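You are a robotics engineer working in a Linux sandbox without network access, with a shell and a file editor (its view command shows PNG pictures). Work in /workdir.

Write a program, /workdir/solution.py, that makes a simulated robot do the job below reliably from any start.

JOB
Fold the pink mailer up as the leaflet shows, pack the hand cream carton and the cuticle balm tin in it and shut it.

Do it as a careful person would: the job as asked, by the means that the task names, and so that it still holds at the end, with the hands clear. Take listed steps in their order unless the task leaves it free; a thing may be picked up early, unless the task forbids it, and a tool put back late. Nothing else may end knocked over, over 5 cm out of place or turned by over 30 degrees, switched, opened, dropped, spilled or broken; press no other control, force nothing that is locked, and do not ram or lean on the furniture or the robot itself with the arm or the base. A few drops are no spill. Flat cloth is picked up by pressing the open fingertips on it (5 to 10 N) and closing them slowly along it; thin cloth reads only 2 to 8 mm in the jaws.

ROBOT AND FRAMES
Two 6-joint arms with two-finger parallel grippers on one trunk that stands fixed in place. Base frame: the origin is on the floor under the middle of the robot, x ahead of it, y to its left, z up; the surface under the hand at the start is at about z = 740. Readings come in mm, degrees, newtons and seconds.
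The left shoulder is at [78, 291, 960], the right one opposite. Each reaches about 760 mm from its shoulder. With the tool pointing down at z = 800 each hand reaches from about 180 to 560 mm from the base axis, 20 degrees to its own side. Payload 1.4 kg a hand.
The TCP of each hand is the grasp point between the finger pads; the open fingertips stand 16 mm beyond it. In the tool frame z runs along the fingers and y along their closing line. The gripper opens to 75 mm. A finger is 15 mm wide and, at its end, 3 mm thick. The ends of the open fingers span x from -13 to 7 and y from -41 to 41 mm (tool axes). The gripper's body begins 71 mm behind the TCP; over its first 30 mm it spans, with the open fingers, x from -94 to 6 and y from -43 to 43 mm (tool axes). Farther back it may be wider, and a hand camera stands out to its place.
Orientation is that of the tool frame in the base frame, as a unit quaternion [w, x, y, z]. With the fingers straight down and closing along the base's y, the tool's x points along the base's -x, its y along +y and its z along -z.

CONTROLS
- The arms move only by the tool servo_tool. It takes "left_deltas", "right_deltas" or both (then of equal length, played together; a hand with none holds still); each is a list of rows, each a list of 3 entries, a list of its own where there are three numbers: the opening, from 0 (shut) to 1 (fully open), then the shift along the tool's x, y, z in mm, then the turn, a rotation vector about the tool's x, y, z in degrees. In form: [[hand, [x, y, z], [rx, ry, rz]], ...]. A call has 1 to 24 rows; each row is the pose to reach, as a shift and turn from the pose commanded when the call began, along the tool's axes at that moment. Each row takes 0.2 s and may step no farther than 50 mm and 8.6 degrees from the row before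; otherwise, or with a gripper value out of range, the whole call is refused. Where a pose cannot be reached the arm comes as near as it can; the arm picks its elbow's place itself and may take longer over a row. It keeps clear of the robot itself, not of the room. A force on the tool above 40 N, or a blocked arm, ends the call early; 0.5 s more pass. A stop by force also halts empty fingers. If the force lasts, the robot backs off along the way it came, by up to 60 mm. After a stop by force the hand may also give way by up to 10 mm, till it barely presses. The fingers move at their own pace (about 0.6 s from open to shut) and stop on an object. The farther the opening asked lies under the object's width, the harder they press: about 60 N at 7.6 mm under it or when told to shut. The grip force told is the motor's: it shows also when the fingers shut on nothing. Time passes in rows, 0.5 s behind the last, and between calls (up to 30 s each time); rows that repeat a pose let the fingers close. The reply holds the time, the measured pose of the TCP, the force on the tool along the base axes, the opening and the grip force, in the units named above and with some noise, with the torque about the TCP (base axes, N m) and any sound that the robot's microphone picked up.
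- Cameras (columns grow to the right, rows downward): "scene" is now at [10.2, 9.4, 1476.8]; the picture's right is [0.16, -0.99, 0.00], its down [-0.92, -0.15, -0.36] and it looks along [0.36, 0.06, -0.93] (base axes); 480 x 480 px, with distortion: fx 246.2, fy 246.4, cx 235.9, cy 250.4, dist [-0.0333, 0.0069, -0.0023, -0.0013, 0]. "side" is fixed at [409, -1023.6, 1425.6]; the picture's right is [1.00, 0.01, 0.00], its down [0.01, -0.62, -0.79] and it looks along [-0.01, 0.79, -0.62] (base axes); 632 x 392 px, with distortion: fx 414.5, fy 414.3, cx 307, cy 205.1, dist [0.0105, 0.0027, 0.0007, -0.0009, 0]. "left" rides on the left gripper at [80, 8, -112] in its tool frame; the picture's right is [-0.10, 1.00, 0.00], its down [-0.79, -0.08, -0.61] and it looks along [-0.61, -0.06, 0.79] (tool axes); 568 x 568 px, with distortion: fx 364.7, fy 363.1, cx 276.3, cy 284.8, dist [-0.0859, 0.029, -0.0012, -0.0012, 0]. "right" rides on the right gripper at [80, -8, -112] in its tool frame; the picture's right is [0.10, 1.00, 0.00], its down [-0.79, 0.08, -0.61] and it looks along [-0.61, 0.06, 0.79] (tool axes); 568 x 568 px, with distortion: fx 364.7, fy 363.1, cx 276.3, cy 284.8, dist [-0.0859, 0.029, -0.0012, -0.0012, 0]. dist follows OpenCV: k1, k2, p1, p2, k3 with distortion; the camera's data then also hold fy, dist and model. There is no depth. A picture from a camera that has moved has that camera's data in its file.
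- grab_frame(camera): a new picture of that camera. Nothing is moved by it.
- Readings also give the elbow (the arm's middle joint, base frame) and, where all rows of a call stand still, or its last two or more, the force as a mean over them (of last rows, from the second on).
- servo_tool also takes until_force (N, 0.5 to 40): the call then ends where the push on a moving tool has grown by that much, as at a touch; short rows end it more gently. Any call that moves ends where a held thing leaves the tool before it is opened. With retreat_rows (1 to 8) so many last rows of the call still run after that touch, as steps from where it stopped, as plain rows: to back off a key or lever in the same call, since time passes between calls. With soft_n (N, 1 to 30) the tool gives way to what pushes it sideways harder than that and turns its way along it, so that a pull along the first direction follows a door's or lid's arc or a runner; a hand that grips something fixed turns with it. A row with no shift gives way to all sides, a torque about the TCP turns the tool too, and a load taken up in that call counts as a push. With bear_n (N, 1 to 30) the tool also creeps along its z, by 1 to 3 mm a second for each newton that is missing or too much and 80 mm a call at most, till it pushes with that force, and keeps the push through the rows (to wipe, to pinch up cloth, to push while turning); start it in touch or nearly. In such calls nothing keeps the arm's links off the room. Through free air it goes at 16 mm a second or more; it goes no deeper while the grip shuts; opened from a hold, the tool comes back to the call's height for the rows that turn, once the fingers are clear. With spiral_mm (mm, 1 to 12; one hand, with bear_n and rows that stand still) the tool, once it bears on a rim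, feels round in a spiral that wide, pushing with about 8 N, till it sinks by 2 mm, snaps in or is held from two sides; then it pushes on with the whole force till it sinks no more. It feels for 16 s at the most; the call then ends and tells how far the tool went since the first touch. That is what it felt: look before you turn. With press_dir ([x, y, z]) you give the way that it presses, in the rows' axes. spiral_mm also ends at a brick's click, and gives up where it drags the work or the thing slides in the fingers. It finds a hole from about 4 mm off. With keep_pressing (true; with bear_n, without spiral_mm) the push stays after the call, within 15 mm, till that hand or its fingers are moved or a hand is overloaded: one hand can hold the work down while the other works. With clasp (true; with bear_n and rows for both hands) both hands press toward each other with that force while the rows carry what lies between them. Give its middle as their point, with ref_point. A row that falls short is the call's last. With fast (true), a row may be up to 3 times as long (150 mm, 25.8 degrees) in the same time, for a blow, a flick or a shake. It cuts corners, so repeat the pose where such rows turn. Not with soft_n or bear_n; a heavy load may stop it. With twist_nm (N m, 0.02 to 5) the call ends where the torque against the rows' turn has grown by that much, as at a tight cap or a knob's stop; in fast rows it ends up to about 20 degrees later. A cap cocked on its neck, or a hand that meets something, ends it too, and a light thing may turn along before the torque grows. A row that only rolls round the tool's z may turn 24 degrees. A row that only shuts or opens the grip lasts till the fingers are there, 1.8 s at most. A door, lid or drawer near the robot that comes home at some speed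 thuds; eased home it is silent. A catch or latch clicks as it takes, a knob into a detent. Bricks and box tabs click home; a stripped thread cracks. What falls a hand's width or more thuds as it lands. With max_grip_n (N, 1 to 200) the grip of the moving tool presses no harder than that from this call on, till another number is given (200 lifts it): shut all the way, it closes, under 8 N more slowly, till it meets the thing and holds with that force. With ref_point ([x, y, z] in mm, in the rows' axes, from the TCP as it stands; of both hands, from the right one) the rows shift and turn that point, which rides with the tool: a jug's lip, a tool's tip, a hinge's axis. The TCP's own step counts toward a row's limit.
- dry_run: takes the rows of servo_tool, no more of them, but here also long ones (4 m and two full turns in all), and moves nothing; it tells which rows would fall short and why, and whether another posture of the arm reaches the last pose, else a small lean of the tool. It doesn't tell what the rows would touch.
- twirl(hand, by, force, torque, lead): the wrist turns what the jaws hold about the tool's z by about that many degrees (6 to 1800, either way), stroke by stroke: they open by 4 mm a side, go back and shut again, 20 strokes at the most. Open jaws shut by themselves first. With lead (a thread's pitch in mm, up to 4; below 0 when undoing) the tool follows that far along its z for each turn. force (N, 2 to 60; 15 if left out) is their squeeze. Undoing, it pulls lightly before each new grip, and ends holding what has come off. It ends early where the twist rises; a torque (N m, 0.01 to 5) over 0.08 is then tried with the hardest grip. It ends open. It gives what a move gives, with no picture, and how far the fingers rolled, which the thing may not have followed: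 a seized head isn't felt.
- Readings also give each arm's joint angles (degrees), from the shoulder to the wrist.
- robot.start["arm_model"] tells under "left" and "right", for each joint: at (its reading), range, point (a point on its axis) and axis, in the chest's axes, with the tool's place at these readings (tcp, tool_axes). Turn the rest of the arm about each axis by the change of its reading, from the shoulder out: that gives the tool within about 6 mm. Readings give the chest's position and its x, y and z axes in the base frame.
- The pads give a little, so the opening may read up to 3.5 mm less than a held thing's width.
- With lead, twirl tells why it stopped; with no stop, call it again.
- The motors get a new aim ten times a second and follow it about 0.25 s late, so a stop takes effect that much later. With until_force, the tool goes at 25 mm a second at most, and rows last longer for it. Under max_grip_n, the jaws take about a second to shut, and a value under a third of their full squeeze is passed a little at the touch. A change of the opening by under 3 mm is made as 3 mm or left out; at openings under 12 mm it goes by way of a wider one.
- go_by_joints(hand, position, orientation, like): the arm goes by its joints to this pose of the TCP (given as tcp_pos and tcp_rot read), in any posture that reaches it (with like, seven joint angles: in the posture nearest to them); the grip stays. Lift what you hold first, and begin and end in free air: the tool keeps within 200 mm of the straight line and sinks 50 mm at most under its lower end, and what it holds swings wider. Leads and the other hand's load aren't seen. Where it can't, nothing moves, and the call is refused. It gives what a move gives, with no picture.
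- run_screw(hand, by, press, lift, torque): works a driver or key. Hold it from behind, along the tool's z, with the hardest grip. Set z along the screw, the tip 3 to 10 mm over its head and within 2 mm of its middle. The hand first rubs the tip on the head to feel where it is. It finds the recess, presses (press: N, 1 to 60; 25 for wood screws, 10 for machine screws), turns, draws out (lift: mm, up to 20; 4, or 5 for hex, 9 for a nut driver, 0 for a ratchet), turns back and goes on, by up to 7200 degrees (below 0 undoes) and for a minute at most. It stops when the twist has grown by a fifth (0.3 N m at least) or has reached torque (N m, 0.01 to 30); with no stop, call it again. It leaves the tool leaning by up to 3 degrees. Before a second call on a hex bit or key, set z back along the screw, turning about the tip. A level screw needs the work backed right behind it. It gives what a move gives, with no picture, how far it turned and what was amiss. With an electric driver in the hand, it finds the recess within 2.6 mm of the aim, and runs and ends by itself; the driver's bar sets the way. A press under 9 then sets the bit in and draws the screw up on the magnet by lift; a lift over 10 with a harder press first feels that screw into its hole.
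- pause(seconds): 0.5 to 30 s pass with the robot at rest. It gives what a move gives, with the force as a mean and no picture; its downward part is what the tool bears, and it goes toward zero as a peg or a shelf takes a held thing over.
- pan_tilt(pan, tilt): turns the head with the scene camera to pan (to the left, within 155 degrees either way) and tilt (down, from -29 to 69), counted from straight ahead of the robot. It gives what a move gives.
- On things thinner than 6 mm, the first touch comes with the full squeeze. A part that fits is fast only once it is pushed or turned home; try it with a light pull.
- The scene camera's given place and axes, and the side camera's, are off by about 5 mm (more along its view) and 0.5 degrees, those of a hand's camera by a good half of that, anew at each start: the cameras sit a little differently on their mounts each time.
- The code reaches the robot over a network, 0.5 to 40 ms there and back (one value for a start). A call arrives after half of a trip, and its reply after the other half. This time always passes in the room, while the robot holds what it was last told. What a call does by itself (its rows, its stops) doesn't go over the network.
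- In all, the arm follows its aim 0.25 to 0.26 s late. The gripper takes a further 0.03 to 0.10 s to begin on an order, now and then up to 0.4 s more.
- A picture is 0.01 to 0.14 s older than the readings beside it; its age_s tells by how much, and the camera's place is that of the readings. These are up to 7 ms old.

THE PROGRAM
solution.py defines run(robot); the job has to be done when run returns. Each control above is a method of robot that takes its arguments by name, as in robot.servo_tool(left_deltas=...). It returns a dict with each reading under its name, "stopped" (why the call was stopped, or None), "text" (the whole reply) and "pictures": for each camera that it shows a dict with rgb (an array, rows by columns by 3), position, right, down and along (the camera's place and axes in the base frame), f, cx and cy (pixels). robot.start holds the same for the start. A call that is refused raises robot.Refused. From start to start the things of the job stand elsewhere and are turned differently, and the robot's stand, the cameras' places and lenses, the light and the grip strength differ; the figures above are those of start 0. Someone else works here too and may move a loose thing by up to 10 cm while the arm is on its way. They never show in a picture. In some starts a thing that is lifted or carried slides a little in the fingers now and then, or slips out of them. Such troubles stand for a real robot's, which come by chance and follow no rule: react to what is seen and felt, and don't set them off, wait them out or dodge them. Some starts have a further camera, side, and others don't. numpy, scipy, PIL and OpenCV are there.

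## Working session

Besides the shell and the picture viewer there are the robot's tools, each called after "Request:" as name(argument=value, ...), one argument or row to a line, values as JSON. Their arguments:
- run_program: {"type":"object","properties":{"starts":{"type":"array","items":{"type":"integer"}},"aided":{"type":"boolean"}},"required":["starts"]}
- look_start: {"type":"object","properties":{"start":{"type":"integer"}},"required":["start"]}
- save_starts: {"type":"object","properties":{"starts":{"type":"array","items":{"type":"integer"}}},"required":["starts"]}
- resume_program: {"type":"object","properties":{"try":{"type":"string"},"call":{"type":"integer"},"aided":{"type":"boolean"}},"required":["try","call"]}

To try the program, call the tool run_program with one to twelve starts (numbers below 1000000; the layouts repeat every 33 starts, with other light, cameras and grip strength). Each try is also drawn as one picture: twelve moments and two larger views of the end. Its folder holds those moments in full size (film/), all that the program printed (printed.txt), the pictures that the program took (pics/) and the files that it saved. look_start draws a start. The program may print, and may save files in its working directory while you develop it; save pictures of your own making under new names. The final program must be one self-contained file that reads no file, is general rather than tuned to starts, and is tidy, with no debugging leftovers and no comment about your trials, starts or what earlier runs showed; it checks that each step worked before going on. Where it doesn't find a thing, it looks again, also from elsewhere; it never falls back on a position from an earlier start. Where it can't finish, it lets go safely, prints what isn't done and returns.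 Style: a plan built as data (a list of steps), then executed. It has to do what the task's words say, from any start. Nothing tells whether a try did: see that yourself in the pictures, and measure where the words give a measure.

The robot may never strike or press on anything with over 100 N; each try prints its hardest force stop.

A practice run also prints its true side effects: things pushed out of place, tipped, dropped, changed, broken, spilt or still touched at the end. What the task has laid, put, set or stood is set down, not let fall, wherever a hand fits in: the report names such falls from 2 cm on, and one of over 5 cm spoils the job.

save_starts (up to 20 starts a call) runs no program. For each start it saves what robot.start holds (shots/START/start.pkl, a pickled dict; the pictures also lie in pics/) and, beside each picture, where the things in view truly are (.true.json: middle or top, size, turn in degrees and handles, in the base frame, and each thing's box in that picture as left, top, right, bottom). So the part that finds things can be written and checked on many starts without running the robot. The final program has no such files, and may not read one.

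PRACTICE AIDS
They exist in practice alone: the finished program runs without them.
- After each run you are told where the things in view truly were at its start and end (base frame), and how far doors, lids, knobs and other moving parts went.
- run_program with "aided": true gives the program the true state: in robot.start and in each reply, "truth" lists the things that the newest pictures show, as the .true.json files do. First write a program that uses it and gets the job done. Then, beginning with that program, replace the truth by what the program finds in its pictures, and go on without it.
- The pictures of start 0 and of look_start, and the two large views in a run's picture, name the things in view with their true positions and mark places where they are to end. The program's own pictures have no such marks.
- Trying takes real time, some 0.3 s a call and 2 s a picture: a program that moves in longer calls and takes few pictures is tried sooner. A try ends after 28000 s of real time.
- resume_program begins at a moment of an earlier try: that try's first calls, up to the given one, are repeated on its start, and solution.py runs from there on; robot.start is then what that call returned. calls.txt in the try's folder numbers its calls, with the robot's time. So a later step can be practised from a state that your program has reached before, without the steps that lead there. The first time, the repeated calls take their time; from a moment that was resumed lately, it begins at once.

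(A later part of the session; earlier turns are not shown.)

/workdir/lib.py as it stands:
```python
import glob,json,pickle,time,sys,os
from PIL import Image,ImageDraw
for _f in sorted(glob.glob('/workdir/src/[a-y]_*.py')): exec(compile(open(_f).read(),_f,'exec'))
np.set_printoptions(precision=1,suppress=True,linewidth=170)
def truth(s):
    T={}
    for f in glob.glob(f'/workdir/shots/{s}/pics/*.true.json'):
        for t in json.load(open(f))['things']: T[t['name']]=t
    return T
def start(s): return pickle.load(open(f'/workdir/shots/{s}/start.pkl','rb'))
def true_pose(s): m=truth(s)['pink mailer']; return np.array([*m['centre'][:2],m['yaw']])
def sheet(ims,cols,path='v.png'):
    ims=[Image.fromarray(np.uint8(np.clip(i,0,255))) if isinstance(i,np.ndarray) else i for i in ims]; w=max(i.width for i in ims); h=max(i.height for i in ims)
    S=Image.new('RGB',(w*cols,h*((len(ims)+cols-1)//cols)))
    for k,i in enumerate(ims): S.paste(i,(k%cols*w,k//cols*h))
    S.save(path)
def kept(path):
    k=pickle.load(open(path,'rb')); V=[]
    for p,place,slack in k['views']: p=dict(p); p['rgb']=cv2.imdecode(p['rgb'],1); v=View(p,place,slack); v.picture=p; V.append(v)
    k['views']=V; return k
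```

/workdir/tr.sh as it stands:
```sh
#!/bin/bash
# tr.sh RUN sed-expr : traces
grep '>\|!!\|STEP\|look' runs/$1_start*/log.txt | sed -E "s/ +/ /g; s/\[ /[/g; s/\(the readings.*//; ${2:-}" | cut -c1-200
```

```bash
cd /workdir; cat src/c_motion.py; sed -n 185,232p dev/act.py
```

```text
# ========================================================================================================= motion

# A waypoint of the fingertips. What is left out stays as it is. push is the force (and torque) that the hand is to
# exert there, rows the least number of rows to take, and free makes the arm go there by its joints.
Way = namedtuple('Way', 'tip tool width push rows free', defaults=(None, None, None, None, 1, False))
NO_PUSH = np.zeros(3)


class Bot:
    """Moves the fingertips along waypoints, making up for the joints' softness and friction."""

    def __init__(self, robot):
        self.robot, self.readings = robot, dict(robot.start)
        self.arm = {hand: Arm(robot.start, hand) for hand in HANDS}
        self.width = {hand: min(75, self.opening(hand)) for hand in HANDS}
        self.sent, self.sent_q, self.aim, self.aim_q, self.loaded_q, self.push, self.sense = ({} for _ in range(7))
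        self.clicks, self.carrying = 0, None
        for hand in HANDS:
            self.sent[hand], self.sent_q[hand] = read_pose(self.readings, hand), self.joints(hand)
            self.take_over(hand)

    def take_over(self, hand):
        """Plan on from where the hand is."""
        self.aim_q[hand] = self.loaded_q[hand] = self.joints(hand)
        self.aim[hand], self.push[hand], self.sense[hand] = self.tip(hand), np.zeros(6), np.zeros(6)

    def rebase(self, hand):
        """Command the pose where the hand is. Rows count from the commanded pose, which a stop leaves unknown."""
        self.sent[hand], self.sent_q[hand] = read_pose(self.readings, hand), self.joints(hand)
        with suppress(Trouble):
            self.call('go_by_joints', hand=hand, position=self.readings[hand + '_tcp_pos'],
                      orientation=self.readings[hand + '_tcp_rot'], like=self.readings[hand + '_joint angles'])

    def restart(self, hands=HANDS):
        for hand in hands:
            self.rebase(hand)
            self.take_over(hand)

    def call(self, control, **arguments):
        try:
            reply = getattr(self.robot, control)(**arguments)
        except self.robot.Refused as refusal:
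            raise Trouble(f'{control} was refused: {refusal}')
        self.readings.update(reply)
        self.clicks += reply['text'].count('click')
        return reply

    def wait(self, seconds):
        self.call('pause', seconds=seconds)

    def opening(self, hand):
        return self.readings[hand + '_gripper_width']

    def joints(self, hand):
        """The joint angles, made finer than their readings by the TCP's pose."""
        rough = np.array(self.readings[hand + '_joint angles'])[JOINTS]
        return self.arm[hand].inverse(*read_pose(self.readings, hand), rough, margin=-5)[0]

    def posture(self, hand):
        q = self.joints(hand)
        return q, np.clip((self.sent_q[hand] - q)[0] / .15, -1, 1)

    def tip(self, hand):
        p, tool = self.arm[hand].true_chain(*self.posture(hand))[:2]
        return p + tool @ TIP, tool

    def via(self, hand, tip, tool, width=None):
        """A waypoint in free air, where the tool may lean as the wrist needs."""
        return Way(tip, self.arm[hand].eased(tip, tool), width, NO_PUSH, free=True)

    def move(self, paths, step=30, grip=None):
        """Follow a list of waypoints with each hand named, side by side, in rows of at most `step` mm."""
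        saved = [dict(d) for d in (self.aim, self.aim_q, self.loaded_q, self.push, self.sense, self.width)]
        rows = {hand: [] for hand in paths}
        try:
            for k in range(max(map(len, paths.values()))):
                ways = {hand: self.completed(hand, path[k] if k < len(path) else Way()) for hand, path in paths.items()}
                count = max(self.rows_needed(hand, way, step) for hand, way in ways.items())
                for hand, way in ways.items():
                    rows[hand] += self.rows_to(hand, way, count)
        except Trouble:
            self.aim, self.aim_q, self.loaded_q, self.push, self.sense, self.width = saved
            raise
        self.send(rows, **({} if grip is None else {'max_grip_n': grip}))

    def completed(self, hand, way):
        now = (*self.aim[hand], self.width[hand], self.push[hand])
        tip, tool, width, push = (old if new is None else new for old, new in zip(now, way))
        return way._replace(tip=tip, tool=tool, width=width, push=np.r_[push, np.zeros(6 - len(push))])

    def landing(self, hand, way):
        """Whether the fingertips come down close to the table, so that they have to slow down."""
        return way.tip[2] < min(TABLE + 15, self.aim[hand][0][2] - 8)

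    def rows_needed(self, hand, way, step):
        tip, tool = self.aim[hand]
        motion = max(length(way.tip - tip) / step, angle_between(tool, way.tool) / min(6, step / 3))
        motion = 1 + 2 * motion if self.landing(hand, way) else motion
        return max(way.rows, int(np.ceil(motion + length((way.push - self.push[hand])[:3]) / 5 - 1e-6)))

    def rows_to(self, hand, way, count):
        arm, rows = self.arm[hand], []
        (tip, tool), first, width, push = self.aim[hand], self.aim_q[hand], self.width[hand], self.push[hand]
        last = arm.solve(way.tip, way.tool) if way.free else first
        for t in 1 - np.linspace(1, 0, count + 1)[1:] ** (2 if self.landing(hand, way) else 1):
            aim = tip + (way.tip - tip) * t, tool @ from_rotvec(t * to_rotvec(tool.T @ way.tool))
            q = arm.between(first, last, t) if way.free and last is not None else arm.solve(*aim, self.aim_q[hand])
            if q is None or last is None:
                raise Trouble(f'the {hand} hand cannot reach {way.tip.round()}')
            self.width[hand], self.push[hand] = width + (way.width - width) * t, push + (way.push - push) * t
            loaded = q + arm.give(q, self.push[hand])
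            self.sense[hand] = np.clip(self.sense[hand] + (loaded - self.loaded_q[hand]) / .25, -1, 1)
            self.aim[hand], self.aim_q[hand], self.loaded_q[hand] = aim, q, loaded
            rows.append((arm.clip(loaded + BIAS + TRAIL * self.sense[hand]), self.width[hand]))
        return rows

    def within_limits(self, rows):
        """The rows, split where they step farther than servo_tool allows."""
        out, last = {hand: [] for hand in rows}, dict(self.sent_q)
        for row in zip(*rows.values()):
            ends = [(self.arm[hand].pose(last[hand]), self.arm[hand].pose(q)) for hand, (q, _) in zip(rows, row)]
            parts = 1 + int(max(max(length(a[0] - b[0]) / 46, angle_between(a[1], b[1]) / 8) for a, b in ends))
            for hand, (q, width) in zip(rows, row):
                out[hand] += [(last[hand] + (q - last[hand]) * k / parts, width) for k in range(1, parts + 1)]
                last[hand] = q
        return out

    def deltas(self, hand, rows):
        """The rows as servo_tool takes them."""
        (tcp, tool), deltas = self.sent[hand], []
        for q, width in rows:
            self.sent[hand], self.sent_q[hand] = self.arm[hand].pose(q), q
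            deltas.append([float(np.clip(width / 75, 0, 1)), ((self.sent[hand][0] - tcp) @ tool).tolist(),
                           np.degrees(to_rotvec(tool.T @ self.sent[hand][1])).tolist()])
        return deltas

    def send(self, rows, stops=3, **options):
        """Send rows of (joint angles, opening). A few stops that are part of the work do not end the move: those
        where a grip eases off a flap, and those where a hand that is to bear on something gets no farther."""
        while any(rows.values()):
            rows = self.within_limits(rows)
            deltas = {hand + '_deltas': self.deltas(hand, rows[hand][:24]) for hand in rows}
            reply, done = self.call('servo_tool', **deltas, **options), min(24, *map(len, rows.values()))
            stop = reply['stopped'] or ''
            eased = 'left the tool' in stop
            bearing_on = 'blocked' in stop and any(hand in stop and self.push[hand].any() for hand in HANDS)
            if stop and (self.carrying or not stops or not (eased or bearing_on)):
                self.restart()
                raise Trouble(stop)
            for hand, short in re.findall(r'(left|right) hand out of reach.*?: rows? ([\d, -]+)', reply['text']):
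                if hand in rows and str(done) in re.findall(r'\d+', short):
                    self.restart([hand])
                    raise Trouble(f'the {hand} hand fell short of its pose')
            if stop:
                done, stops = min([done, *map(int, re.findall(r'in row (\d+)', reply['text']))]) - eased, stops - 1
            rows = {hand: hand_rows[done:] for hand, hand_rows in rows.items()}
            if stop:
                self.resume([hand for hand in HANDS if not rows.get(hand) and self.push[hand].any()], stops)

    def resume(self, holding, stops):
        """After a stop, which slackens both hands, make those that hold the box bear down again, a little less."""
        rows = {hand: [(q, self.width[hand]) for q in np.linspace(self.joints(hand), self.sent_q[hand], 8)[1:-1]]
                for hand in holding}
        for hand in HANDS:
            self.rebase(hand)
        self.send(rows, stops)

    def settle(self, hand):
        """Nudge the joints that friction has left short of their aim."""
        for _ in range(4):
            if length(self.tip(hand)[0] - self.aim[hand][0]) < 1.2:
                return
            q, lag = self.posture(hand)
            error, pull = self.aim_q[hand] - q, self.sent_q[hand] - q - BIAS
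            error[0] += lag * self.arm[hand].cal[12]
            lead = np.where(error * pull > 0, np.maximum(np.abs(pull), .7 * FRICTION), .8 * FRICTION) * np.sign(error)
            off = np.abs(error) > [.08, .1, .12, .2, .2, .4]
            self.sense[hand] = np.where(off, np.sign(error), self.sense[hand])
            self.send({hand: [(np.where(off, q + error + lead + BIAS, self.sent_q[hand]), self.width[hand])]})


    B.call('pause',seconds=8); put(B.x,**{f'{h}_wing':90})
    B.move(**{h:[way(p) for p in (135,110,85)]+[way(55,55),way(45,100)]},step=20); B.x=tell(B,B.x)
def on_tuck(x,lid,tuck,u,r,off=0):
    y=x.copy(); put(y,lid=lid,tuck=tuck); Q,t=panel_frames(y)['tuck']; return t+Q@[u,229.2+r,1.5-off],Q
def hold_ridge(B,h,f,force=20):
    k=UK[h]; R=f.R([-k*.6,.3,-1],[0,-1,0])
    return [via(B,h,f.P(k*140,-40,120),R,0),W(f.P(k*100,-14,85),R),W(f.P(k*92,-10,73),n=2),W(f.P(k*92,-10,67),n=2),W(f=[0,0,-force])]
def shut_lid(B,h):
    k=UK[h]; x=B.x.copy(); f=F(x); t0=ang(x,'tuck'); l0=ang(x,'lid'); r=36
    def tool(b,s): return f.R([-k*sd(s),cd(s)*sd(b),-cd(s)*cd(b)],[k,0,0])
    def grip(t,r,w,n=1,l=l0): return W(on_tuck(x,l,t,k*10,r)[0],tool(l+t,np.interp(l+t,[16,60],[40,25])),w,None,n)
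    a=grip(t0+10,100,60)
    B.move(**{h:[via(B,h,a['p']+f.Q@[k*90,-80,-10],a['R'],60),a,grip(t0+5,70,60),grip(t0,r-4,60),grip(t0,r-4,0,5)]},kw=dict(max_grip_n=25)); show(B,F(x),hands=[h])
    B.move(**{h:[grip(t0+(20-t0)*l/55,r-4,0,l=l) for l in (15,30,45,55)]+[W(n=4)]},step=20); put(B.x,lid=55); tell(B,B.x); show(B,F(x),hands=[h])
    l0=8; B.move(**{h:[grip(80-l,r-4,0,l=l) for l in (45,30,18,l0)]+[W(n=4)]},step=20); put(B.x,lid=8); put(B.x,tuck=80); tell(B,B.x); show(B,F(x),hands=[h])
    def way(l,t,b,ml=0,mt=0,off=2,w=36,s=15):
        P=lambda a,b:on_tuck(x,a,b,k*10,r,off)[0]; p=P(l,t); J=np.array([P(l+1,t)-p,P(l,t+1)-p])*180/np.pi
        R=tool(b,s); y=R[:,1]*np.sign(R[:,1]@f.Q@[0,cd(b),sd(b)])
        return W(p-y*(w/2+1.5),R,w,np.linalg.lstsq(J,[ml,mt],rcond=1e-3)[0])
    B.move(**{h:[way(l0,78,78,50,150,w=12,s=25),way(l0,88,72,50,180,w=24,s=22)]},step=10); tell(B,B.x); show(B,f,hands=[h])
    for l,t,b,ml,mt in ((10,100,60,50,200),(13,113,50,50,240),(30,115,45,100,240),(45,115,40,150,240),(58,115,38,150,240),(70,113,38,150,240)):
        B.move(**{h:[way(l,t,b,ml,mt)]},step=15); put(B.x,lid=l,tuck=t); tell(B,B.x); show(B,f,hands=[h])
        if l==13: save(B,'a',x=B.x)
    save(B,'b',x=B.x)
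    B.move(**{h:[way(72,104,38,100,100),way(70,98,38,off=6),W(f.P(k*10,-100,100))]},step=15); B.x=tell(B,B.x)
def vee(B,h,x,l,t,a,r,ml=0,mt=0,off=2,up=0,s=15):
    k=UK[h]; f=F(x); A,QA=on_tuck(x,l,0,-k*20,-a,off); C,QC=on_tuck(x,l,t,-k*20,r,off); y=unit(A-C); u=f.Q[:,0]
    d=np.cross(y,u); R=frame(d*cd(s)-k*u*sd(s),k*u); fc=mt/r; fa=max(0,ml-fc*(r+109.5*cd(t)))/(109.5-a)
    return W((A+C)/2-d*up,R,np.linalg.norm(A-C),fa*QA[:,2]+fc*QC[:,2])
def insert(B,h,part=0):
    x=B.x.copy(); f=F(x); l0,t0=ang(x,'lid'),ang(x,'tuck'); k=UK[h]; way=lambda *a,**kw:vee(B,h,x,*a,**kw)
    def hook(l,b,ml=0,w=72,a=20,off=2,up=0):
        T,Q=on_tuck(x,l,0,-k*20,0,off); m=max(l,b); R=f.R([-k*sd(25),cd(25)*sd(b),-cd(25)*cd(b)],[k,0,0])
        return W(T+f.Q@[0,a*sd(m)-w/2*cd(b),-a*cd(m)-w/2*sd(b)+up],R,w,Q[:,2]*ml/(109.5-a))
    if part==0:
      B.move(**{h:[hook(l0,15,off=14,up=45),hook(l0,12,off=10)]}); B.settle(h); tell(B,B.x)
      B.move(**{h:[hook(45,2,120,60),hook(55,-2,180,58)]},step=15); tell(B,B.x); show(B,f,hands=[h])
      for l,t,a,r,ml,mt in ((55,t0+12,20,38,180,110),(55,98,21,35,180,160),(56,112,22,33,180,190),(64,112,22,32,200,190),(73,110,22,31,230,190)):
        B.move(**{h:[way(l,t,a,r,ml,mt)]},step=15); tell(B,B.x); show(B,f,hands=[h])
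    B.move(**{h:[way(74,100,22,20,230,100),hook(74,16,230,36,22),hook(74,12,230,62,22)]},step=15); tell(B,B.x); show(B,f,hands=[h])
    B.move(**{h:[hook(82,14,300,62,22),hook(91,16,800,62,22),W(n=3)]},step=15); tell(B,B.x); show(B,f,hands=[h])
    B.call('pause',seconds=8); B.move(**{h:[hook(90,16,0,62,22),hook(90,16,0,62,22,up=70)]}); B.x=tell(B,B.x)
```

```bash
cd /workdir; ./trl.sh 078 | tail -45; ls runs/078_start28/pics | tail -60 | tr '\n' ' '; cat trl.sh mont.py
```

```text
640 > [429.5 3.4 267.3] lid=4 tuck=76 LW=97 RW=97 | l[-6 17 168] d[9.4 9.2 38.6] w25 r[96 -10 65] d[-46.8 65.5 73.3] w6
643 > [429.5 3.4 267.3] lid=6 tuck=112 LW=97 RW=97 | l[-7 7 148] d[15.8 19.4 37.7] w36 r[96 -10 65] d[-46.9 65.5 73.2] w6
647 > [429.5 3.4 267.3] tuck=66 LW=97 RW=97 | r[96 -11 64] d[-46.6 64.6 72.6] w6
650 > [429.5 3.4 267.3] tuck=66 LW=97 RW=97 | r[96 -11 64] d[-46.7 64.5 72.6] w6
653 > [429.5 3.4 267.3] tuck=66 LW=97 RW=97 | r[96 -11 64] d[-46.7 64.5 72.6] w6
656 > [429.5 3.4 267.3] tuck=66 LW=97 RW=97 |
659 > [429.5 3.4 267.3] tuck=66 LW=97 RW=97 | r[188 -45 166] d[-0.6 -1.8 -7.8] w44
662 > [429.5 3.4 267.3] tuck=66 LW=97 RW=97 |
667 look 1.6s [429.5 3.4 267.3] err[-0.7 -0.2 0. ] tuck=66 LW=97 RW=97(+3) 
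667 STEP shut the lid t=1135
670 > [429.5 3.4 267.3] tuck=66 LW=97 RW=97 | r[186 -53 163] d[-0.5 0.7 4.9] w75
673 > [429.5 3.4 267.3] tuck=66 LW=97 RW=97 | r[134 -41 125] d[-0 3.8 5.5] w75
676 > [429.5 3.4 267.3] tuck=66 LW=97 RW=97 | r[125 -41 119] d[-0.4 2.4 5.8] w75
680 > [429.5 3.4 267.3] tuck=66 LW=97 RW=97 |
683 > [429.5 3.4 267.3] tuck=66 LW=97 RW=97 |
686 > [429.5 3.4 267.3] tuck=66 LW=97 RW=97 |
689 > [429.5 3.4 267.3] tuck=66 LW=97 RW=97 |
692 > [429.5 3.4 267.3] tuck=66 LW=97 RW=97 |
695 > [429.5 3.4 267.3] tuck=66 LW=97 RW=97 |
698 > [429.5 3.4 267.3] tuck=66 LW=97 RW=97 |
701 > [429.5 3.4 267.3] tuck=66 LW=97 RW=97 |
704 > [429.5 3.4 267.3] tuck=66 LW=97 RW=97 | l[22 32 166] d[3.2 -1.4 9.4] w72
707 > [429.5 3.4 267.3] tuck=66 LW=97 RW=97 | l[19 30 145] d[0.5 -0.5 8.6] w72
710 > [429.5 3.4 267.3] tuck=66 LW=97 RW=97 | l[20 32 146] d[0.4 -0.6 8.3] w72
713 > [421.5 6.5 271.3] lid=25 tuck=68 LW=97 RW=97 | l[17 -17 131] d[2.7 30.9 11.4] w68 r[98 -11 62] d[-46 62.7 69.9] w9
716 > [419.5 6.5 272.3] lid=12 tuck=83 LW=97 RW=97 | l[18 2 136] d[1.3 50.2 32.3] w60 r[98 -11 62] d[-46 62.2 69.7] w10
719 > [418.5 5.5 272.3] lid=22 tuck=91 LW=97 RW=97 | l[27 -2 131] d[8.8 19.7 23.6] w56 r[102 -10 61] d[-41 62.4 69 ] w9
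722 > [417.5 5.6 273.3] lid=29 tuck=99 LW=97 RW=97 | l[22 -3 123] d[8.4 11.6 19.9] w56 r[101 -11 61] d[-42 62.1 69.2] w9
725 > [415.5 3.6 274.3] lid=43 tuck=101 LW=97 RW=97 | l[18 -10 106] d[6.7 11.2 34.4] w56 r[98 -11 61] d[-42.5 62.3 69.2] w10
728 > [415.5 3.6 275.3] lid=35 tuck=98 LW=97 RW=97 | l[19 -2 118] d[1.7 12.6 28.6] w56 r[99 -12 61] d[-41.9 62.5 69.1] w9
731 > [416.5 3.6 274.3] lid=24 tuck=90 LW=97 RW=97 | l[20 2 124] d[8.1 47.9 54.9] w56 r[97 -11 61] d[-43.8 62.5 68.9] w9
734 > [416.5 3.6 274.3] lid=33 tuck=91 LW=97 RW=96 | l[22 -8 85] d[35.3 81.4 75.6] w64 r[97 -11 61] d[-43.8 62.4 68.8] w9
736 !! ['stopped in row 6 (left hand): the held thing left the tool; the commanded pose is now the measured one']
741 > [394.6 13.9 277.3] lid=24 tuck=58 LW=97 RW=96 | l[21 -10 130] d[-0.7 1.3 0.2] w62 r[102 -5 63] d[-41.2 43.2 60.5] w9
744 > [394.6 13.9 277.3] lid=28 tuck=57 LW=97 RW=96 | l[23 -17 131] d[-5.8 11.1 -5.3] w62 r[102 -5 63] d[-41.2 43 60.5] w9
747 > [393.6 12.9 277.3] lid=28 tuck=57 LW=97 RW=96 | l[22 -16 131] d[-5.2 10.6 -5.4] w62
750 > [392.6 12.9 277.3] lid=27 tuck=57 LW=97 RW=96 | l[23 -15 131] d[-4.8 10.3 -5.4] w62
754 > [386.6 14. 274.3] lid=15 tuck=57 LW=97 RW=96 | l[-100 12 163] d[-1.4 4.5 -0.5] w68 r[189 -22 161] d[0.6 -1.6 -7.6] w39
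757 > [386.6 14. 274.3] lid=15 tuck=57 LW=97 RW=96 |
760 > [386.6 14. 274.3] lid=15 tuck=57 LW=97 RW=96 |
765 look 1.5s the mailer is not seen as expected [386.6 14. 274.3] err[43.1 -10.6 -6.9] lid=15(+75) tuck=57(+33) LW=97 RW=96(+3) 
768 > [386.6 14. 274.3] lid=15 tuck=57 LW=97 RW=96 |
771 > [386.6 14. 274.3] lid=15 tuck=57 LW=97 RW=96 |
774 > [386.6 14. 274.3] LW=97 |
777 > [386.6 14. 274.3] |
790_scene.json 790_scene.png 792_side.json 792_side.png 793_scene.json 793_scene.png 795_side.json 795_side.png 796_scene.json 796_scene.png 802_side.json 802_side.png 803_scene.json 803_scene.png 805_side.json 805_side.png 806_scene.json 806_scene.png 808_side.json 808_side.png 809_scene.json 809_scene.png 811_side.json 811_side.png 812_scene.json 812_scene.png 815_side.json 815_side.png 816_scene.json 816_scene.png 818_side.json 818_side.png 819_scene.json 819_scene.png 821_side.json 821_side.png 822_scene.json 822_scene.png 823_left.json 823_left.png 824_right.json 824_right.png 825_scene.json 825_scene.png 829_side.json 829_side.png 830_scene.json 830_scene.png 832_side.json 832_side.png 833_scene.json 833_scene.png 835_side.json 835_side.png 836_scene.json 836_scene.png 838_side.json 838_side.png 839_scene.json 839_scene.png ./tr.sh $1 's/(LFE|LBE|LO|LT|LI|RFE|RBE|RO|RT|RI|front|back)[=~][0-9]+(\([-+0-9]+\))? ?//g; s/ r\[[^]]*\] d\[[^]]*\] w[78]$//'
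import sys,glob
from PIL import Image,ImageDraw
# mont.py dir pattern cols scale x0 y0 x1 y1 [first last]
d,pat,cols,sc=sys.argv[1],sys.argv[2],int(sys.argv[3]),float(sys.argv[4]); box=tuple(map(int,sys.argv[5:9])) if len(sys.argv)>8 and sys.argv[7]!='0' else None
fs=[f for f in sorted(glob.glob(f'runs/{d}/pics/*{pat}.png')) if '/000_' not in f]
if len(sys.argv)>9: fs=[fs[int(i)] for i in sys.argv[9].split(',')] if ',' in sys.argv[9] else eval('fs['+sys.argv[9]+']')
ims=[Image.open(f).crop(box) if box else Image.open(f) for f in fs]; ims=[i.resize((int(i.width*sc),int(i.height*sc)),Image.LANCZOS) for i in ims]
w=max(i.width for i in ims);h=max(i.height for i in ims); W=Image.new('RGB',(w*cols,h*((len(ims)+cols-1)//cols)))
for k,(i,f) in enumerate(zip(ims,fs)): ImageDraw.Draw(i).text((3,3),f.split('/')[-1][:-4],fill=(0,255,255)); W.paste(i,(k%cols*w,k//cols*h))
W.save('v.png'); print(W.size,len(fs))
```

```bash
cd /workdir; ls runs/078_start28/pics/*side.png | tail -24 | xargs -n1 basename | tr '\n' ' '; python3 mont.py 078_start28 side 4 2.6 240 90 400 240 -17:-5
```

```text
759_side.png 762_side.png 765_side.png 768_side.png 771_side.png 774_side.png 777_side.png 780_side.png 783_side.png 786_side.png 789_side.png 792_side.png 795_side.png 802_side.png 805_side.png 808_side.png 811_side.png 815_side.png 818_side.png 821_side.png 829_side.png 832_side.png 835_side.png 838_side.png (1664, 1170) 12
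```

View /workdir/v.png

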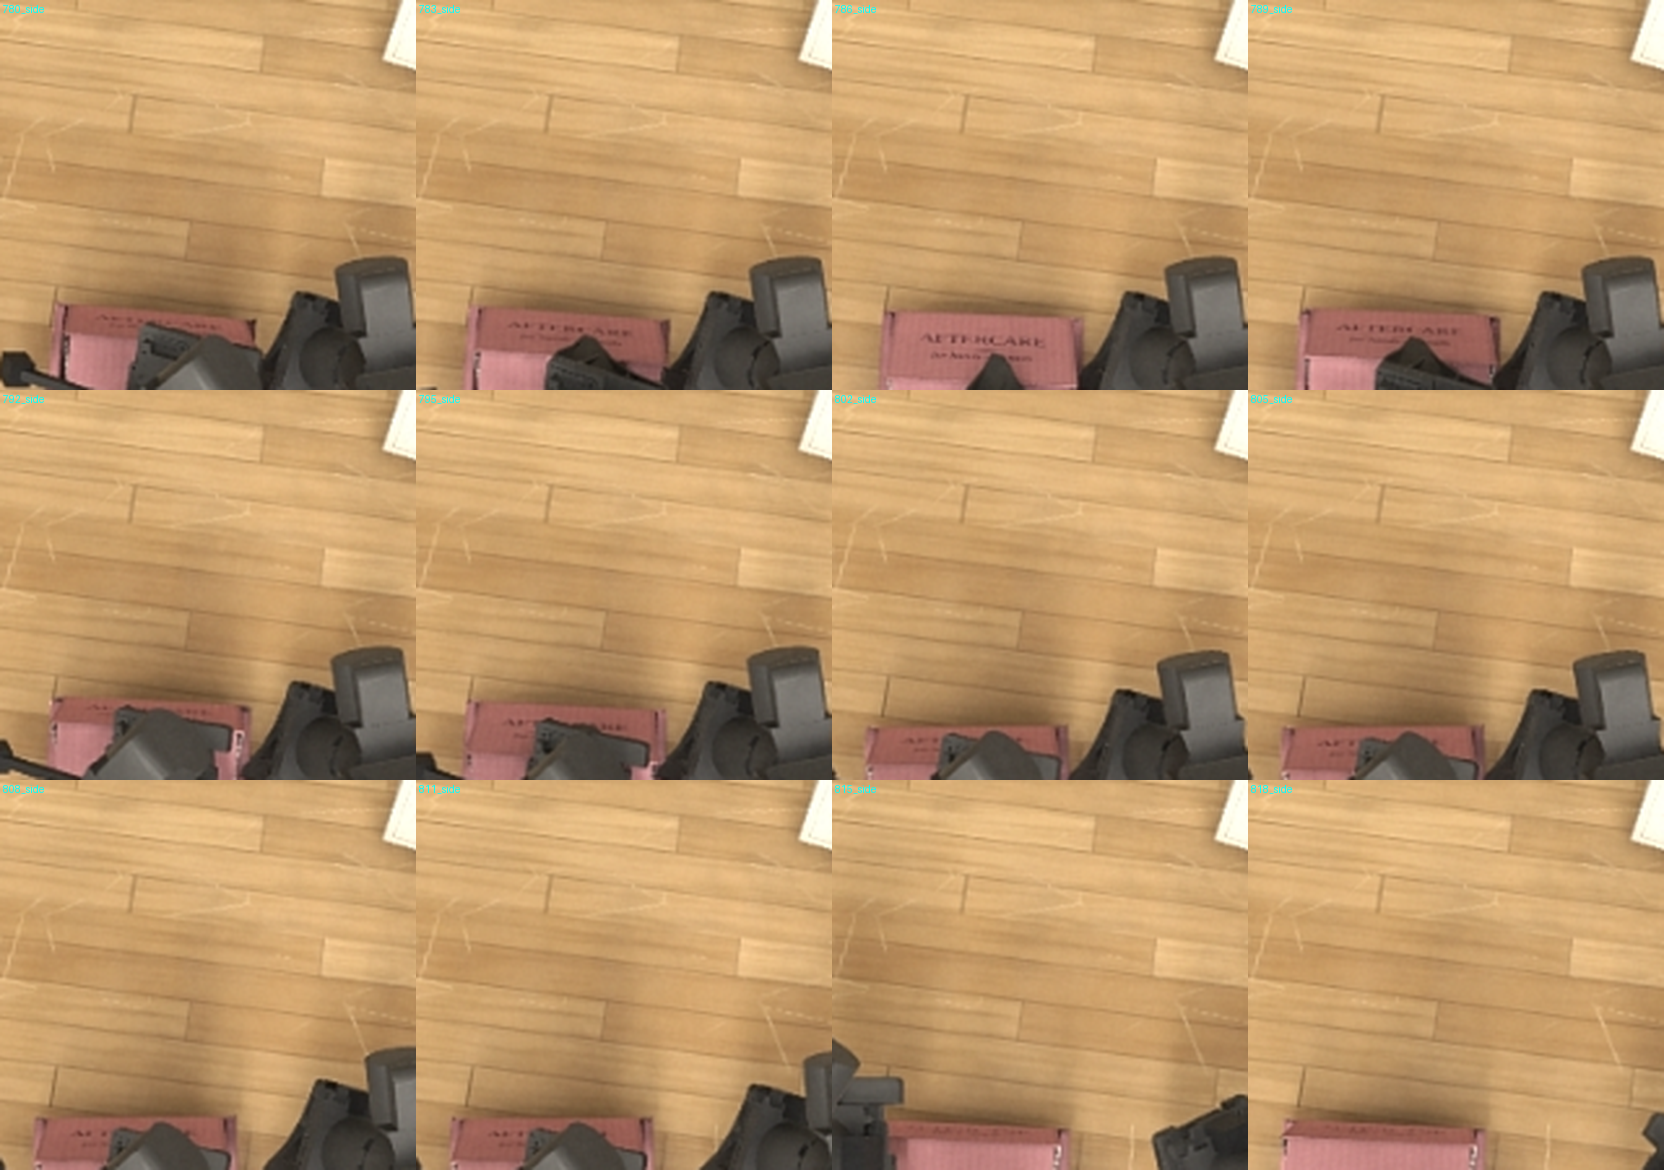

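```bash
cd /workdir; python3 mont.py 078_start28 side 4 2.8 235 185 385 305 -19:-7
```

```text
(1680, 1008) 12
```

View /workdir/v.png

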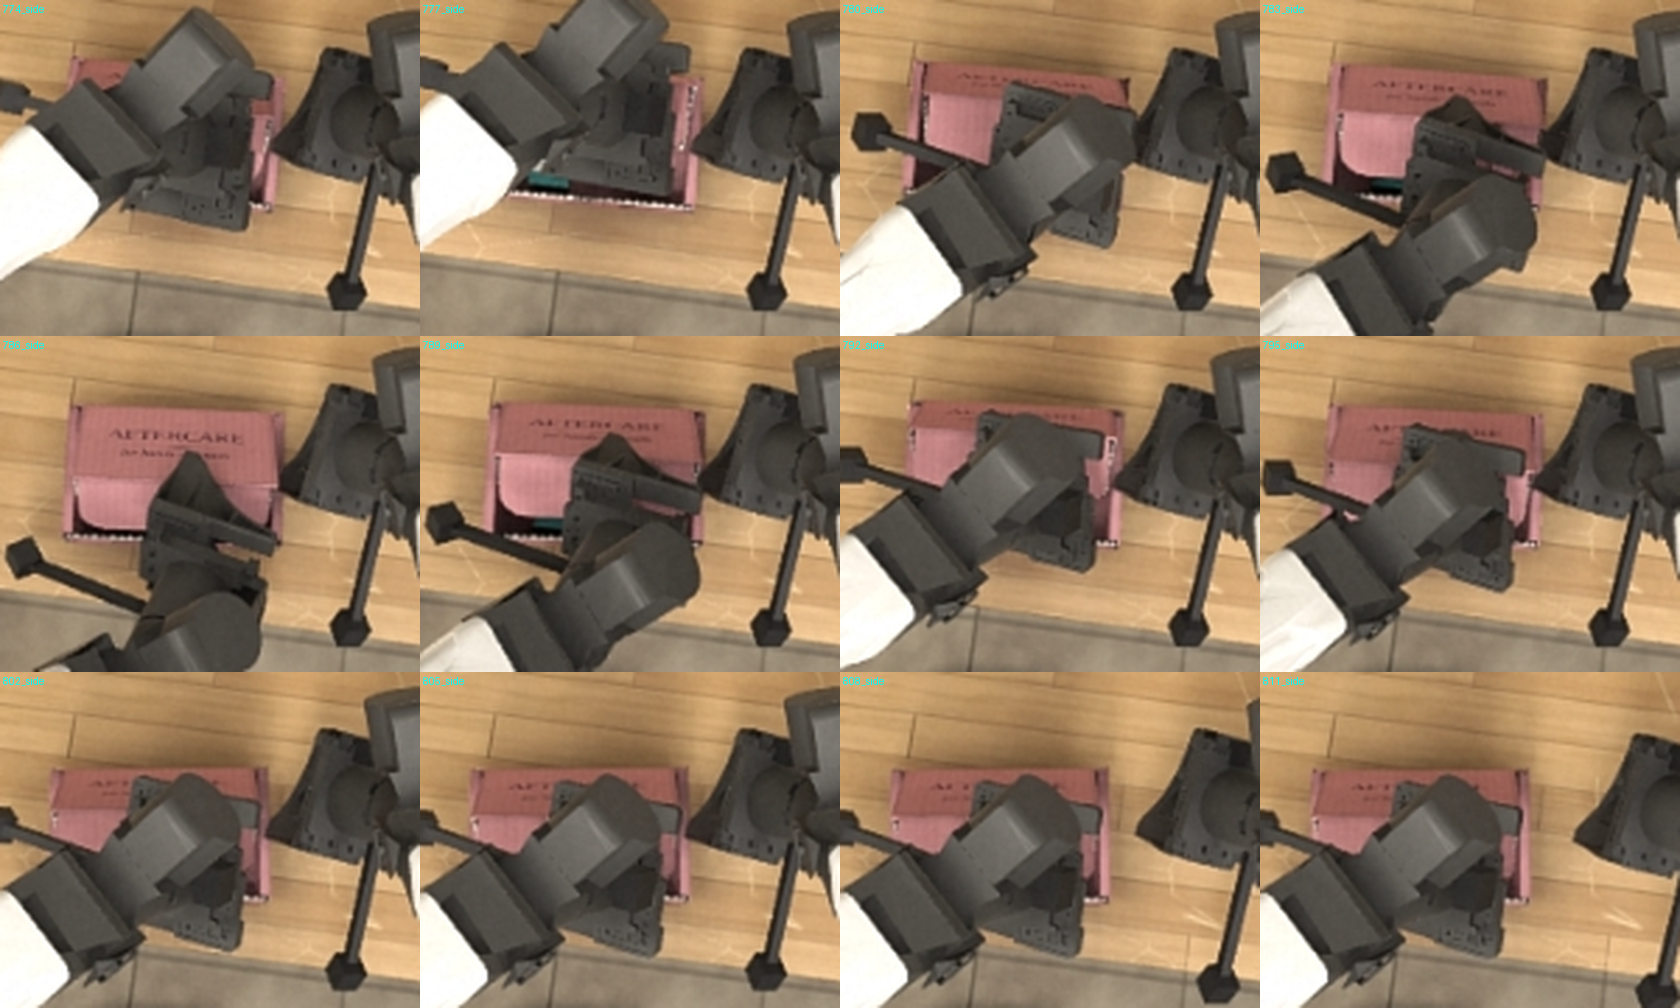

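```bash
cd /workdir; grep -E '^(704|710|713|716|719|725|731|765) ' runs/078_start28/log.txt | cut -c1-260; cat fake.py | head -60; cat src/g_eyes.py
```

```text
704    >  [429.5   3.4 267.3] front=90 back=90 tuck=66 LW=97 LT=90 RFE=90 RBE=90 RW=97 RO=90 RT=79 RI=100 | l[ 22  32 166] d[ 3.2 -1.4  9.4] w72 r[ 96 -11  64] d[-45.8  64.1  72.4] w8
710    >  [429.5   3.4 267.3] front=90 back=90 tuck=66 LW=97 LT=90 RFE=90 RBE=90 RW=97 RO=90 RT=79 RI=100 | l[ 20  32 146] d[ 0.4 -0.6  8.3] w72 r[ 96 -11  64] d[-45.8  64.1  72.4] w8
713    >  [421.5   6.5 271.3] front=90 back=91 lid=25 tuck=68 LW=97 LT=90 RFE=90 RBE=90 RW=97 RO=90 RT=81 RI=99 | l[ 17 -17 131] d[ 2.7 30.9 11.4] w68 r[ 98 -11  62] d[-46   62.7  69.9] w9
716    >  [419.5   6.5 272.3] front=90 back=91 lid=12 tuck=83 LW=97 LT=90 RFE=90 RBE=90 RW=97 RO=90 RT=81 RI=99 | l[ 18   2 136] d[ 1.3 50.2 32.3] w60 r[ 98 -11  62] d[-46   62.2  69.7] w10
719    >  [418.5   5.5 272.3] front=90 back=91 lid=22 tuck=91 LW=97 LT=90 RFE=90 RBE=90 RW=97 RO=90 RT=86 RI=94 | l[ 27  -2 131] d[ 8.8 19.7 23.6] w56 r[102 -10  61] d[-41   62.4  69 ] w9
725    >  [415.5   3.6 274.3] front=90 back=90 lid=43 tuck=101 LW=97 LT=90 RFE=90 RBE=90 RW=97 RO=90 RT=86 RI=94 | l[ 18 -10 106] d[ 6.7 11.2 34.4] w56 r[ 98 -11  61] d[-42.5  62.3  69.2] w10
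731    >  [416.5   3.6 274.3] front=90 back=88 lid=24 tuck=90 LW=97 LT=90 RFE=90 RBE=90 RW=97 RO=90 RT=87 RI=93 | l[ 20   2 124] d[ 8.1 47.9 54.9] w56 r[ 97 -11  61] d[-43.8  62.5  68.9] w9
765   look 1.5s the mailer is not seen as expected [386.6  14.  274.3] err[ 43.1 -10.6  -6.9] front=90 back~90 lid=15(+75) tuck=57(+33) LFE~90 LBE~90 LW=97 LO=90 LT=89 LI=90 RFE=90 RBE~90 RW=96(+3) RO=90 RT=88(-17) RI=91(+10)
765   SUBST ['x', 'y', 'yaw', 'lid', 'tuck']
765 PRINT Stopped: could not shut the lid. Not done: shut the lid.
# python3 fake.py START [first-step substring] : kinematic run of the whole plan
exec(open('/workdir/lib.py').read()); exec(open('/workdir/fk.py').read())
def fake_run(s,quiet=False,upto=None,edge=None):
    r=Fake(s); job=Job(r); T=truth(s); job.state=np.r_[true_pose(s),np.zeros(16)]
    pic=start(s)['pictures']['scene']; job.bench=b=Bench(View(pic,read_camera(pic),SCENE_SLACK),job.state); job.depth=edge or max(390,b.edge+100); job.lead='left' if 80<job.state[2]%360<260 else 'right'
    P=map_points(); Y=T['pink mailer']['centre'][1]; b.room_map=np.float32(np.clip(np.minimum(P[...,0]-b.edge,620-abs(P[...,1])),0,None))
    b.gap_map[:int(560/4)]=np.maximum(b.gap_map[:int(560/4)],20); b.gap_map[:,int(800/4):]=np.maximum(b.gap_map[:,int(800/4):],20)
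    job.things={t.name:np.r_[T[t.name]['centre'][:2],T[t.name]['yaw']] for t in (CARTON,TIN)}; job.park()
    job.interpret=job.refine=job.view=lambda *a:None; globals()['seek_thing']=lambda *a:None; globals()['search_thing']=lambda v,b,t,p,*a:(np.r_[job.box.point(t.u,2,0)[:2],p[2]+90] if len(a)>1 else p,1)
    op=job.bot.opening; job.bot.opening=lambda h:30; seen=[job.state.copy()]; r.state=lambda:seen[0] if not quiet else None
    r.moving=lambda:[i for n in job.moved for i in carried_by(n)] if 'look' not in r.tag else (); job.interpret=lambda v:job.moved.clear()
    def pull(job,thing): p=job.things[thing.name]; pull0(job,thing); job.things[thing.name]=p; p[0]+=28; p[2]+=38*np.sign(wrap(-2*p[2]))
    globals()['turn_carton']=pull; done=[]
    def att(job,step):
        r.tag=step.name; t=r.t; job.tries[step.name]+=1; done.append(step.name.split()[0]+step.name.split()[2][0]); seen[0]=job.state.copy()
        try: step.action(job,*step.argument); seen[0]=job.state.copy(); r.tag+=' (look)'; job.look()
        except Trouble as e: print(s,'TROUBLE',step.name,e,traceback.extract_tb(e.__traceback__)[1].lineno); job.bot.restart()
        if not quiet: print(f'{step.name} {r.t-t:.0f}s',job.state[:3])
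        r.report('#' if quiet else '')
    globals()['attempt']=att
    try:
        for st in PLAN[1:upto]: achieve(job,st)
    except Trouble as e: print(s,e)
    print(s,*done,round(r.t),r.n)
import traceback; pull0=turn_carton; Arm.give=lambda s,q,p:np.zeros(6)
if __name__=='__main__': fake_run(int(sys.argv[1]),'q' in sys.argv,int(sys.argv[-1]) if len(sys.argv)>2 and sys.argv[-1]!='q' else None)
# ======================================================================================================== looking

PARKED = {hand: np.array([290, -SIDE[hand] * 520, 975.0]) for hand in HANDS}
MIDDLE = (0, 78, 0)                                 # of the flat blank


def calibration_poses(arm, blank, count):
    """Postures as unlike each other as can be, from which the hand's camera sees the flat blank well."""
    random, found = np.random.default_rng(0), []
    for roll, side, lean, far, *target in random.uniform([-105, -50, -15, 210, -70, 10], [105, 50, 45, 300, 70, 130],
                                                         (40 * count, 6)):
        target = blank.point(*target, 0)
        out = arm.outward(target)
        tool = turn(out, side) @ arm.radial(target, lean) @ turn(UP, roll)
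        sight = tool @ [-.61, 0, .79]
        tip = target - far * sight - tool @ [80, 0, -128]
        if sight[2] < -.55 and (tip + HAND_HULL @ tool.T)[:, 2].min() > TABLE + 70 and clear_of_plate(tip, tool, 25):
            q = arm.solve(tip, tool)
            if q is not None and q[2] > 45 and q[3] < 84 and abs(q[5]) < 112:
                found.append((q, tip, tool))
    joints, chosen = np.array([q for q, _, _ in found]) * [3, 2, 2, 1, 1, .5], [0]
    while len(chosen) < min(count, len(found)):
        chosen.append(int(np.linalg.norm(joints[:, None] - joints[chosen], axis=2).min(1).argmax()))
    return [found[k][1:] for k in sorted(chosen, key=lambda k: found[k][0][5])]


class Job:
    """Takes the pictures, and keeps what they have shown: the bench, the mailer's state and the things' poses."""

    def __init__(self, robot):
        self.bot, self.tries = Bot(robot), Counter()
        self.state = self.scene_place = self.bench = self.lead = self.depth = None
        self.things, self.packed, self.moved = {}, set(), set()

    @property
    def box(self):
        return frame_at(self.state)

    def angle(self, name):
        return self.state[SLOT[name]]

    def expect(self, angles):
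        """Note where creases should come to rest; the next look seeks them over their whole range."""
        self.state = changed(self.state, angles)
        self.moved |= set(angles)

    def picture(self, camera):
        return self.bot.call('grab_frame', camera=camera)['pictures'][camera]

    def mount(self, hand, picture):
        (tcp, tool), (at, look) = read_pose(self.bot.readings, hand), read_camera(picture)
        return (at - tcp) @ tool, tool.T @ look

    def view(self, camera):
        picture = self.picture(camera)
        if camera == 'scene':
            return View(picture, self.scene_place or read_camera(picture), SCENE_SLACK)
        place = self.bot.arm[camera].camera(*self.bot.posture(camera), self.mount(camera, picture))[0]
        return View(picture, place, HAND_SLACK)

    def park(self, hands=HANDS):
        """Take the hands out to the sides, where they hide nothing from the scene camera."""
        self.bot.move({hand: [self.bot.via(hand, PARKED[hand], self.bot.arm[hand].radial(PARKED[hand], 10), 75)]
                       for hand in hands}, step=45)

    def find_blank(self):
        view = self.view('scene')
        flat, _ = search_mailer(view, np.r_[420, 0, 0, np.zeros(len(CREASES))], range(0, 360, 6))
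        fit = fit_mailer(flat, np.r_[10, 10, 4, np.zeros(len(CREASES))], [view])
        if fit.share < .6:
            raise Trouble('the flat blank is not in sight')
        return fit.state, view

    def sight_blank(self, hand, state, reach):
        """Where the hand's camera is, as the flat blank tells it."""
        picture, blank = self.picture(hand), frame_at(state)
        posture, mount = self.bot.posture(hand), self.mount(hand, picture)
        view = View(picture, self.bot.arm[hand].camera(*posture, mount)[0], np.full(6, reach / 3))
        fit = fit_mailer(state, np.zeros(len(state)), [view], np.geomspace(reach, 3, 6))
        at, look = fit.places[0]
        if fit.share > .6 and fit.matched > 40:
            return Sighting(hand, posture, mount, (blank.local(at), blank.axes.T @ look), fit.information)

    def calibrate(self):
        """Learn where the hands and the cameras truly are, from many views of the flat blank."""
        self.scene_place = None
        self.bot.call('pan_tilt', pan=0, tilt=66)
        self.park()
        first, _ = self.find_blank()
        state, sightings = first.copy(), []
        for hand in HANDS:
            self.bot.arm[hand].cal = CAL_MEAN.copy()
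            for k, (tip, tool) in enumerate(calibration_poses(self.bot.arm[hand], frame_at(first), 14)):
                with suppress(Trouble):
                    self.bot.move({hand: [Way(tip, tool, free=True)]}, step=45)
                seen = self.sight_blank(hand, state, 40 if k < 4 else 20)
                if seen:
                    sightings.append(seen)
                    state[:3] = calibrate_arms(self.bot.arm, sightings, first[:3])
            self.park([hand])
        last, view = self.find_blank()
        if length(last[:2] - first[:2]) > 2.5 or abs(wrap(last[2] - first[2])) > 1:
            raise Trouble('the blank has been moved')
        if min(sum(seen.hand == hand for seen in sightings) for hand in HANDS) < 8:
            raise Trouble('too few views show the blank')
        view.slack = np.r_[6, 6, 8, 3, 3, 3]
        self.state, self.scene_place = state, fit_mailer(state, np.zeros(len(state)), [view]).places[0]
        view.place = self.scene_place
        self.bench = Bench(view, state)
        self.depth = max(390, self.bench.edge + 100)
        self.lead = 'left' if 80 < state[2] % 360 < 260 else 'right'
        for thing in (CARTON, TIN):
            pose, score = search_bench(view, self.bench, thing)
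            if score > .45:
                self.things[thing.name] = pose

    def lookout(self, hand):
        """Where a hand's camera sees the whole mailer, aslant from its own side."""
        corners = np.vstack(panel_corners(self.state))[:, :2]
        centre = np.r_[(corners.min(0) + corners.max(0)) / 2, TABLE]
        tip = np.array([np.clip(centre[0] - 75, 270, 420), centre[1] - SIDE[hand] * 225, TABLE + 200])
        out = unit((tip - centre) * [1, 1, 0])
        return self.bot.via(hand, tip, tool_axes(-out * sin(28) - UP * cos(28), out), 75)

    def fitted(self, state, views, shift=6):
        slack = np.r_[shift, shift, shift / 3, [10 if name in self.moved else 3 for name in CREASES]]
        fit = fit_mailer(state, slack, views)
        return fit._replace(state=np.r_[fit.state[:3], np.maximum(fit.state[3:], 0)])

    def look(self):
        """Bring the mailer's state up to date from both hands' cameras and the scene camera."""
        self.bot.move({hand: [self.lookout(hand)] for hand in HANDS}, step=40, grip=200)
        views = [self.view(camera) for camera in (*HANDS, 'scene')]
        self.bot.restart()
        self.interpret(views)

    def look_again(self):
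        """Seek the mailer all over the bench, with every folded crease in doubt, and look from where it is found."""
        self.park()
        self.state = search_mailer(self.view('scene'), self.state, range(-180, 180, 6))[0]
        self.moved |= {name for name in CREASES if self.angle(name) > 5}
        self.look()

    def interpret(self, views):
        sought = search_mailer(views[-1], self.state, range(-30, 31, 6))[0]
        fit = max((self.fitted(state, views) for state in (self.state, sought)), key=lambda fit: fit.matched)
        state = fit.state
        for name in (name for name in CREASES if name in self.moved):
            state = changed(state, {name: search_crease(state, views, name, np.arange(0, 121, 5))})
        fit = max(fit, self.fitted(state, views), key=lambda fit: fit.matched)
        if fit.share < .45:
            raise Trouble('the mailer is not seen as expected')
        self.state, self.moved = fit.state, set()

    def refine(self, hand):
        """Check from close by that the mailer lies where it was seen, and take its pose from there."""
        view = self.view(hand)
        view.slack = 2.5 * HAND_SLACK
        fit = fit_mailer(self.state, np.r_[2.5, 2.5, .8, np.where(self.state[3:] > 5, 5, .5)], [view])
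        if fit.share < .45:
            raise Trouble('the mailer is not where it was seen')
        self.state, view.place = np.r_[fit.state[:3], self.state[3:]], fit.places[0]
        return view
```

```bash
cd /workdir; for r in 056 057; do cat runs/${r}_start32/printed.txt | sed -E 's/(LFE|LBE|LO|LT|LI|RFE|RBE|RO|RT|RI|front|back)[=~ ]?[0-9]+ ?//g' | cut -c1-200 | tail -32; done; cat src/a_geometry.py
```

```text
349  [432.9 -27.2 274.3] lid41 tuck77
351  [432.9 -27.2 274.3] lid57 tuck68
351  l at [ 19.2 -49.3 115.3] err [-0.8 -2.  -1.5] rot [ 0.6  0.3 -0.1] F [ 3.2  3.1 -1.1] w 59.8 g 0.1
353  [432.9 -27.2 274.3] tuck83
353  l at [ 17.7 -36.3 105.6] err [-2.3  4.5 -2.3] rot [-0.3  0.1 -0.3] F [-4.8 -2.1 -0.1] w 49.7 g 0.2
355  [432.9 -27.2 274.3] tuck102
355  l at [ 18.7 -33.5 102.2] err [-1.3  1.5 -3.1] rot [-0.1  0.4 -0. ] F [-6.4 -0.5 -1.1] w 38.9 g 1.0
357  [432.9 -27.2 274.3] lid61 tuck110
357  l at [ 18.3 -32.2  97.7] err [-1.7 -1.1 -5.1] rot [0.7 0.6 0. ] F [-3.2  1.5 -1. ] w 34.9 g 0.5
359  [432.9 -27.2 274.3] lid67 tuck112
359  l at [ 18.  -34.8  88.2] err [-2.   0.8 -2.8] rot [ 0.3  0.6 -0.3] F [-1.3  2.6 -4.1] w 34.9 g 0.4
361  [432.9 -27.2 274.3] lid74
361  l at [ 18.1 -36.6  77.3] err [-1.9  2.6  0.4] rot [-0.2  0.7 -0.2] F [-0.6  1.6 -3.6] w 34.9 g 0.2
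SAVED b call 361
363  [432.9 -27.2 274.3] lid64 tuck109
363  l at [ 27.3 -30.3  75. ] err [ 7.3 28.1 27.1] rot [-6.7 -1.3 -0.7] F [  1.7  -0.5 -14.4] w 60.1 g 0.1
366  [432.9 -27.2 274.3] lid48 tuck72
369  [432.9 -27.2 274.3] tuck68 
SAVED c call 369
  !! 362 ['stopped in row 5 (left hand): the held thing left the tool; the commanded pose is now the measured one']
364  [434.9 -26.2 274.3] lid78 tuck100
364  l at [ 15.6 -56.4  78. ] err [-4.4  2.9 -4.1] rot [-0.3  0.5 -0.1] F [ 0.2 -0.   0.6] w 62.3 g 0.5
366  [434.9 -26.2 274.3] lid92 tuck88
366  l at [ 13.9 -60.9  52.5] err [-6.1  1.2 -1.8] rot [-0.5  1.9  0.1] F [ -0.2   1.3 -12.6] w 62.3 g 0.4
369  [434.9 -26.2 274.3]
372  [434.9 -26.2 274.3]
SAVED c call 372
"""Fold the pink mailer, pack the hand cream carton and the cuticle balm tin in it, and shut it.

Lengths are in mm, angles in degrees and forces in N. The mailer's own axes are u (to the right, seen from its
front), v (towards the lid) and z (up from the table). The mailer is tracked as rigid panels joined by creases.
PLAN, at the end of this file, lists the steps. Each is tried till its test, made on new pictures, is passed.
"""
import re
from collections import Counter, namedtuple
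from contextlib import suppress
from functools import partial
from itertools import product

import cv2
import numpy as np
from scipy.spatial.transform import Rotation

# ======================================================================================================= geometry

TABLE = 740.0
UP = np.array([0.0, 0.0, 1.0])


class Trouble(Exception):
    """A step cannot go on as it was planned."""


def sin(angle):
    return np.sin(np.radians(angle))


def cos(angle):
    return np.cos(np.radians(angle))


def wrap(angle):
    return (angle + 180) % 360 - 180


def length(v):
    return float(np.linalg.norm(v))


def unit(v):
    return np.asarray(v, float) / length(v)


def bearing(v):
    return np.degrees(np.arctan2(v[1], v[0]))


def heading(angle):
    return np.array([cos(angle), sin(angle), 0.0])


def skew(a):
    return np.array([[0, -a[2], a[1]], [a[2], 0, -a[0]], [-a[1], a[0], 0]])


def turn(axis, angle):
    k = skew(axis)
    return np.eye(3) + sin(angle) * k + (1 - cos(angle)) * k @ k


def from_rotvec(v):
    return Rotation.from_rotvec(v).as_matrix()


def to_rotvec(matrix):
    return Rotation.from_matrix(matrix).as_rotvec()


def angle_between(a, b):
    return np.degrees(length(to_rotvec(a.T @ b)))


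def nearest_rotation(matrix):
    u, _, v = np.linalg.svd(matrix)
    return u @ v


def tool_axes(z, x):
    """The tool's axes with the fingers along z and the camera as nearly towards x as can be."""
    z = unit(z)
    x = unit(x - z * np.dot(x, z))
    return np.c_[x, np.cross(z, x), z]


class Frame:
    """Axes that stand on the table."""

    def __init__(self, origin, axes):
        self.origin, self.axes = origin, axes

    def point(self, *p):
        return self.origin + self.axes @ p

    def vector(self, *v):
        return self.axes @ v

    def local(self, p):
        return (p - self.origin) @ self.axes

    def tool(self, z, x):
        return tool_axes(self.axes @ z, self.axes @ x)


def frame_at(pose):
    return Frame(np.array([pose[0], pose[1], TABLE]), turn(UP, pose[2]))
```

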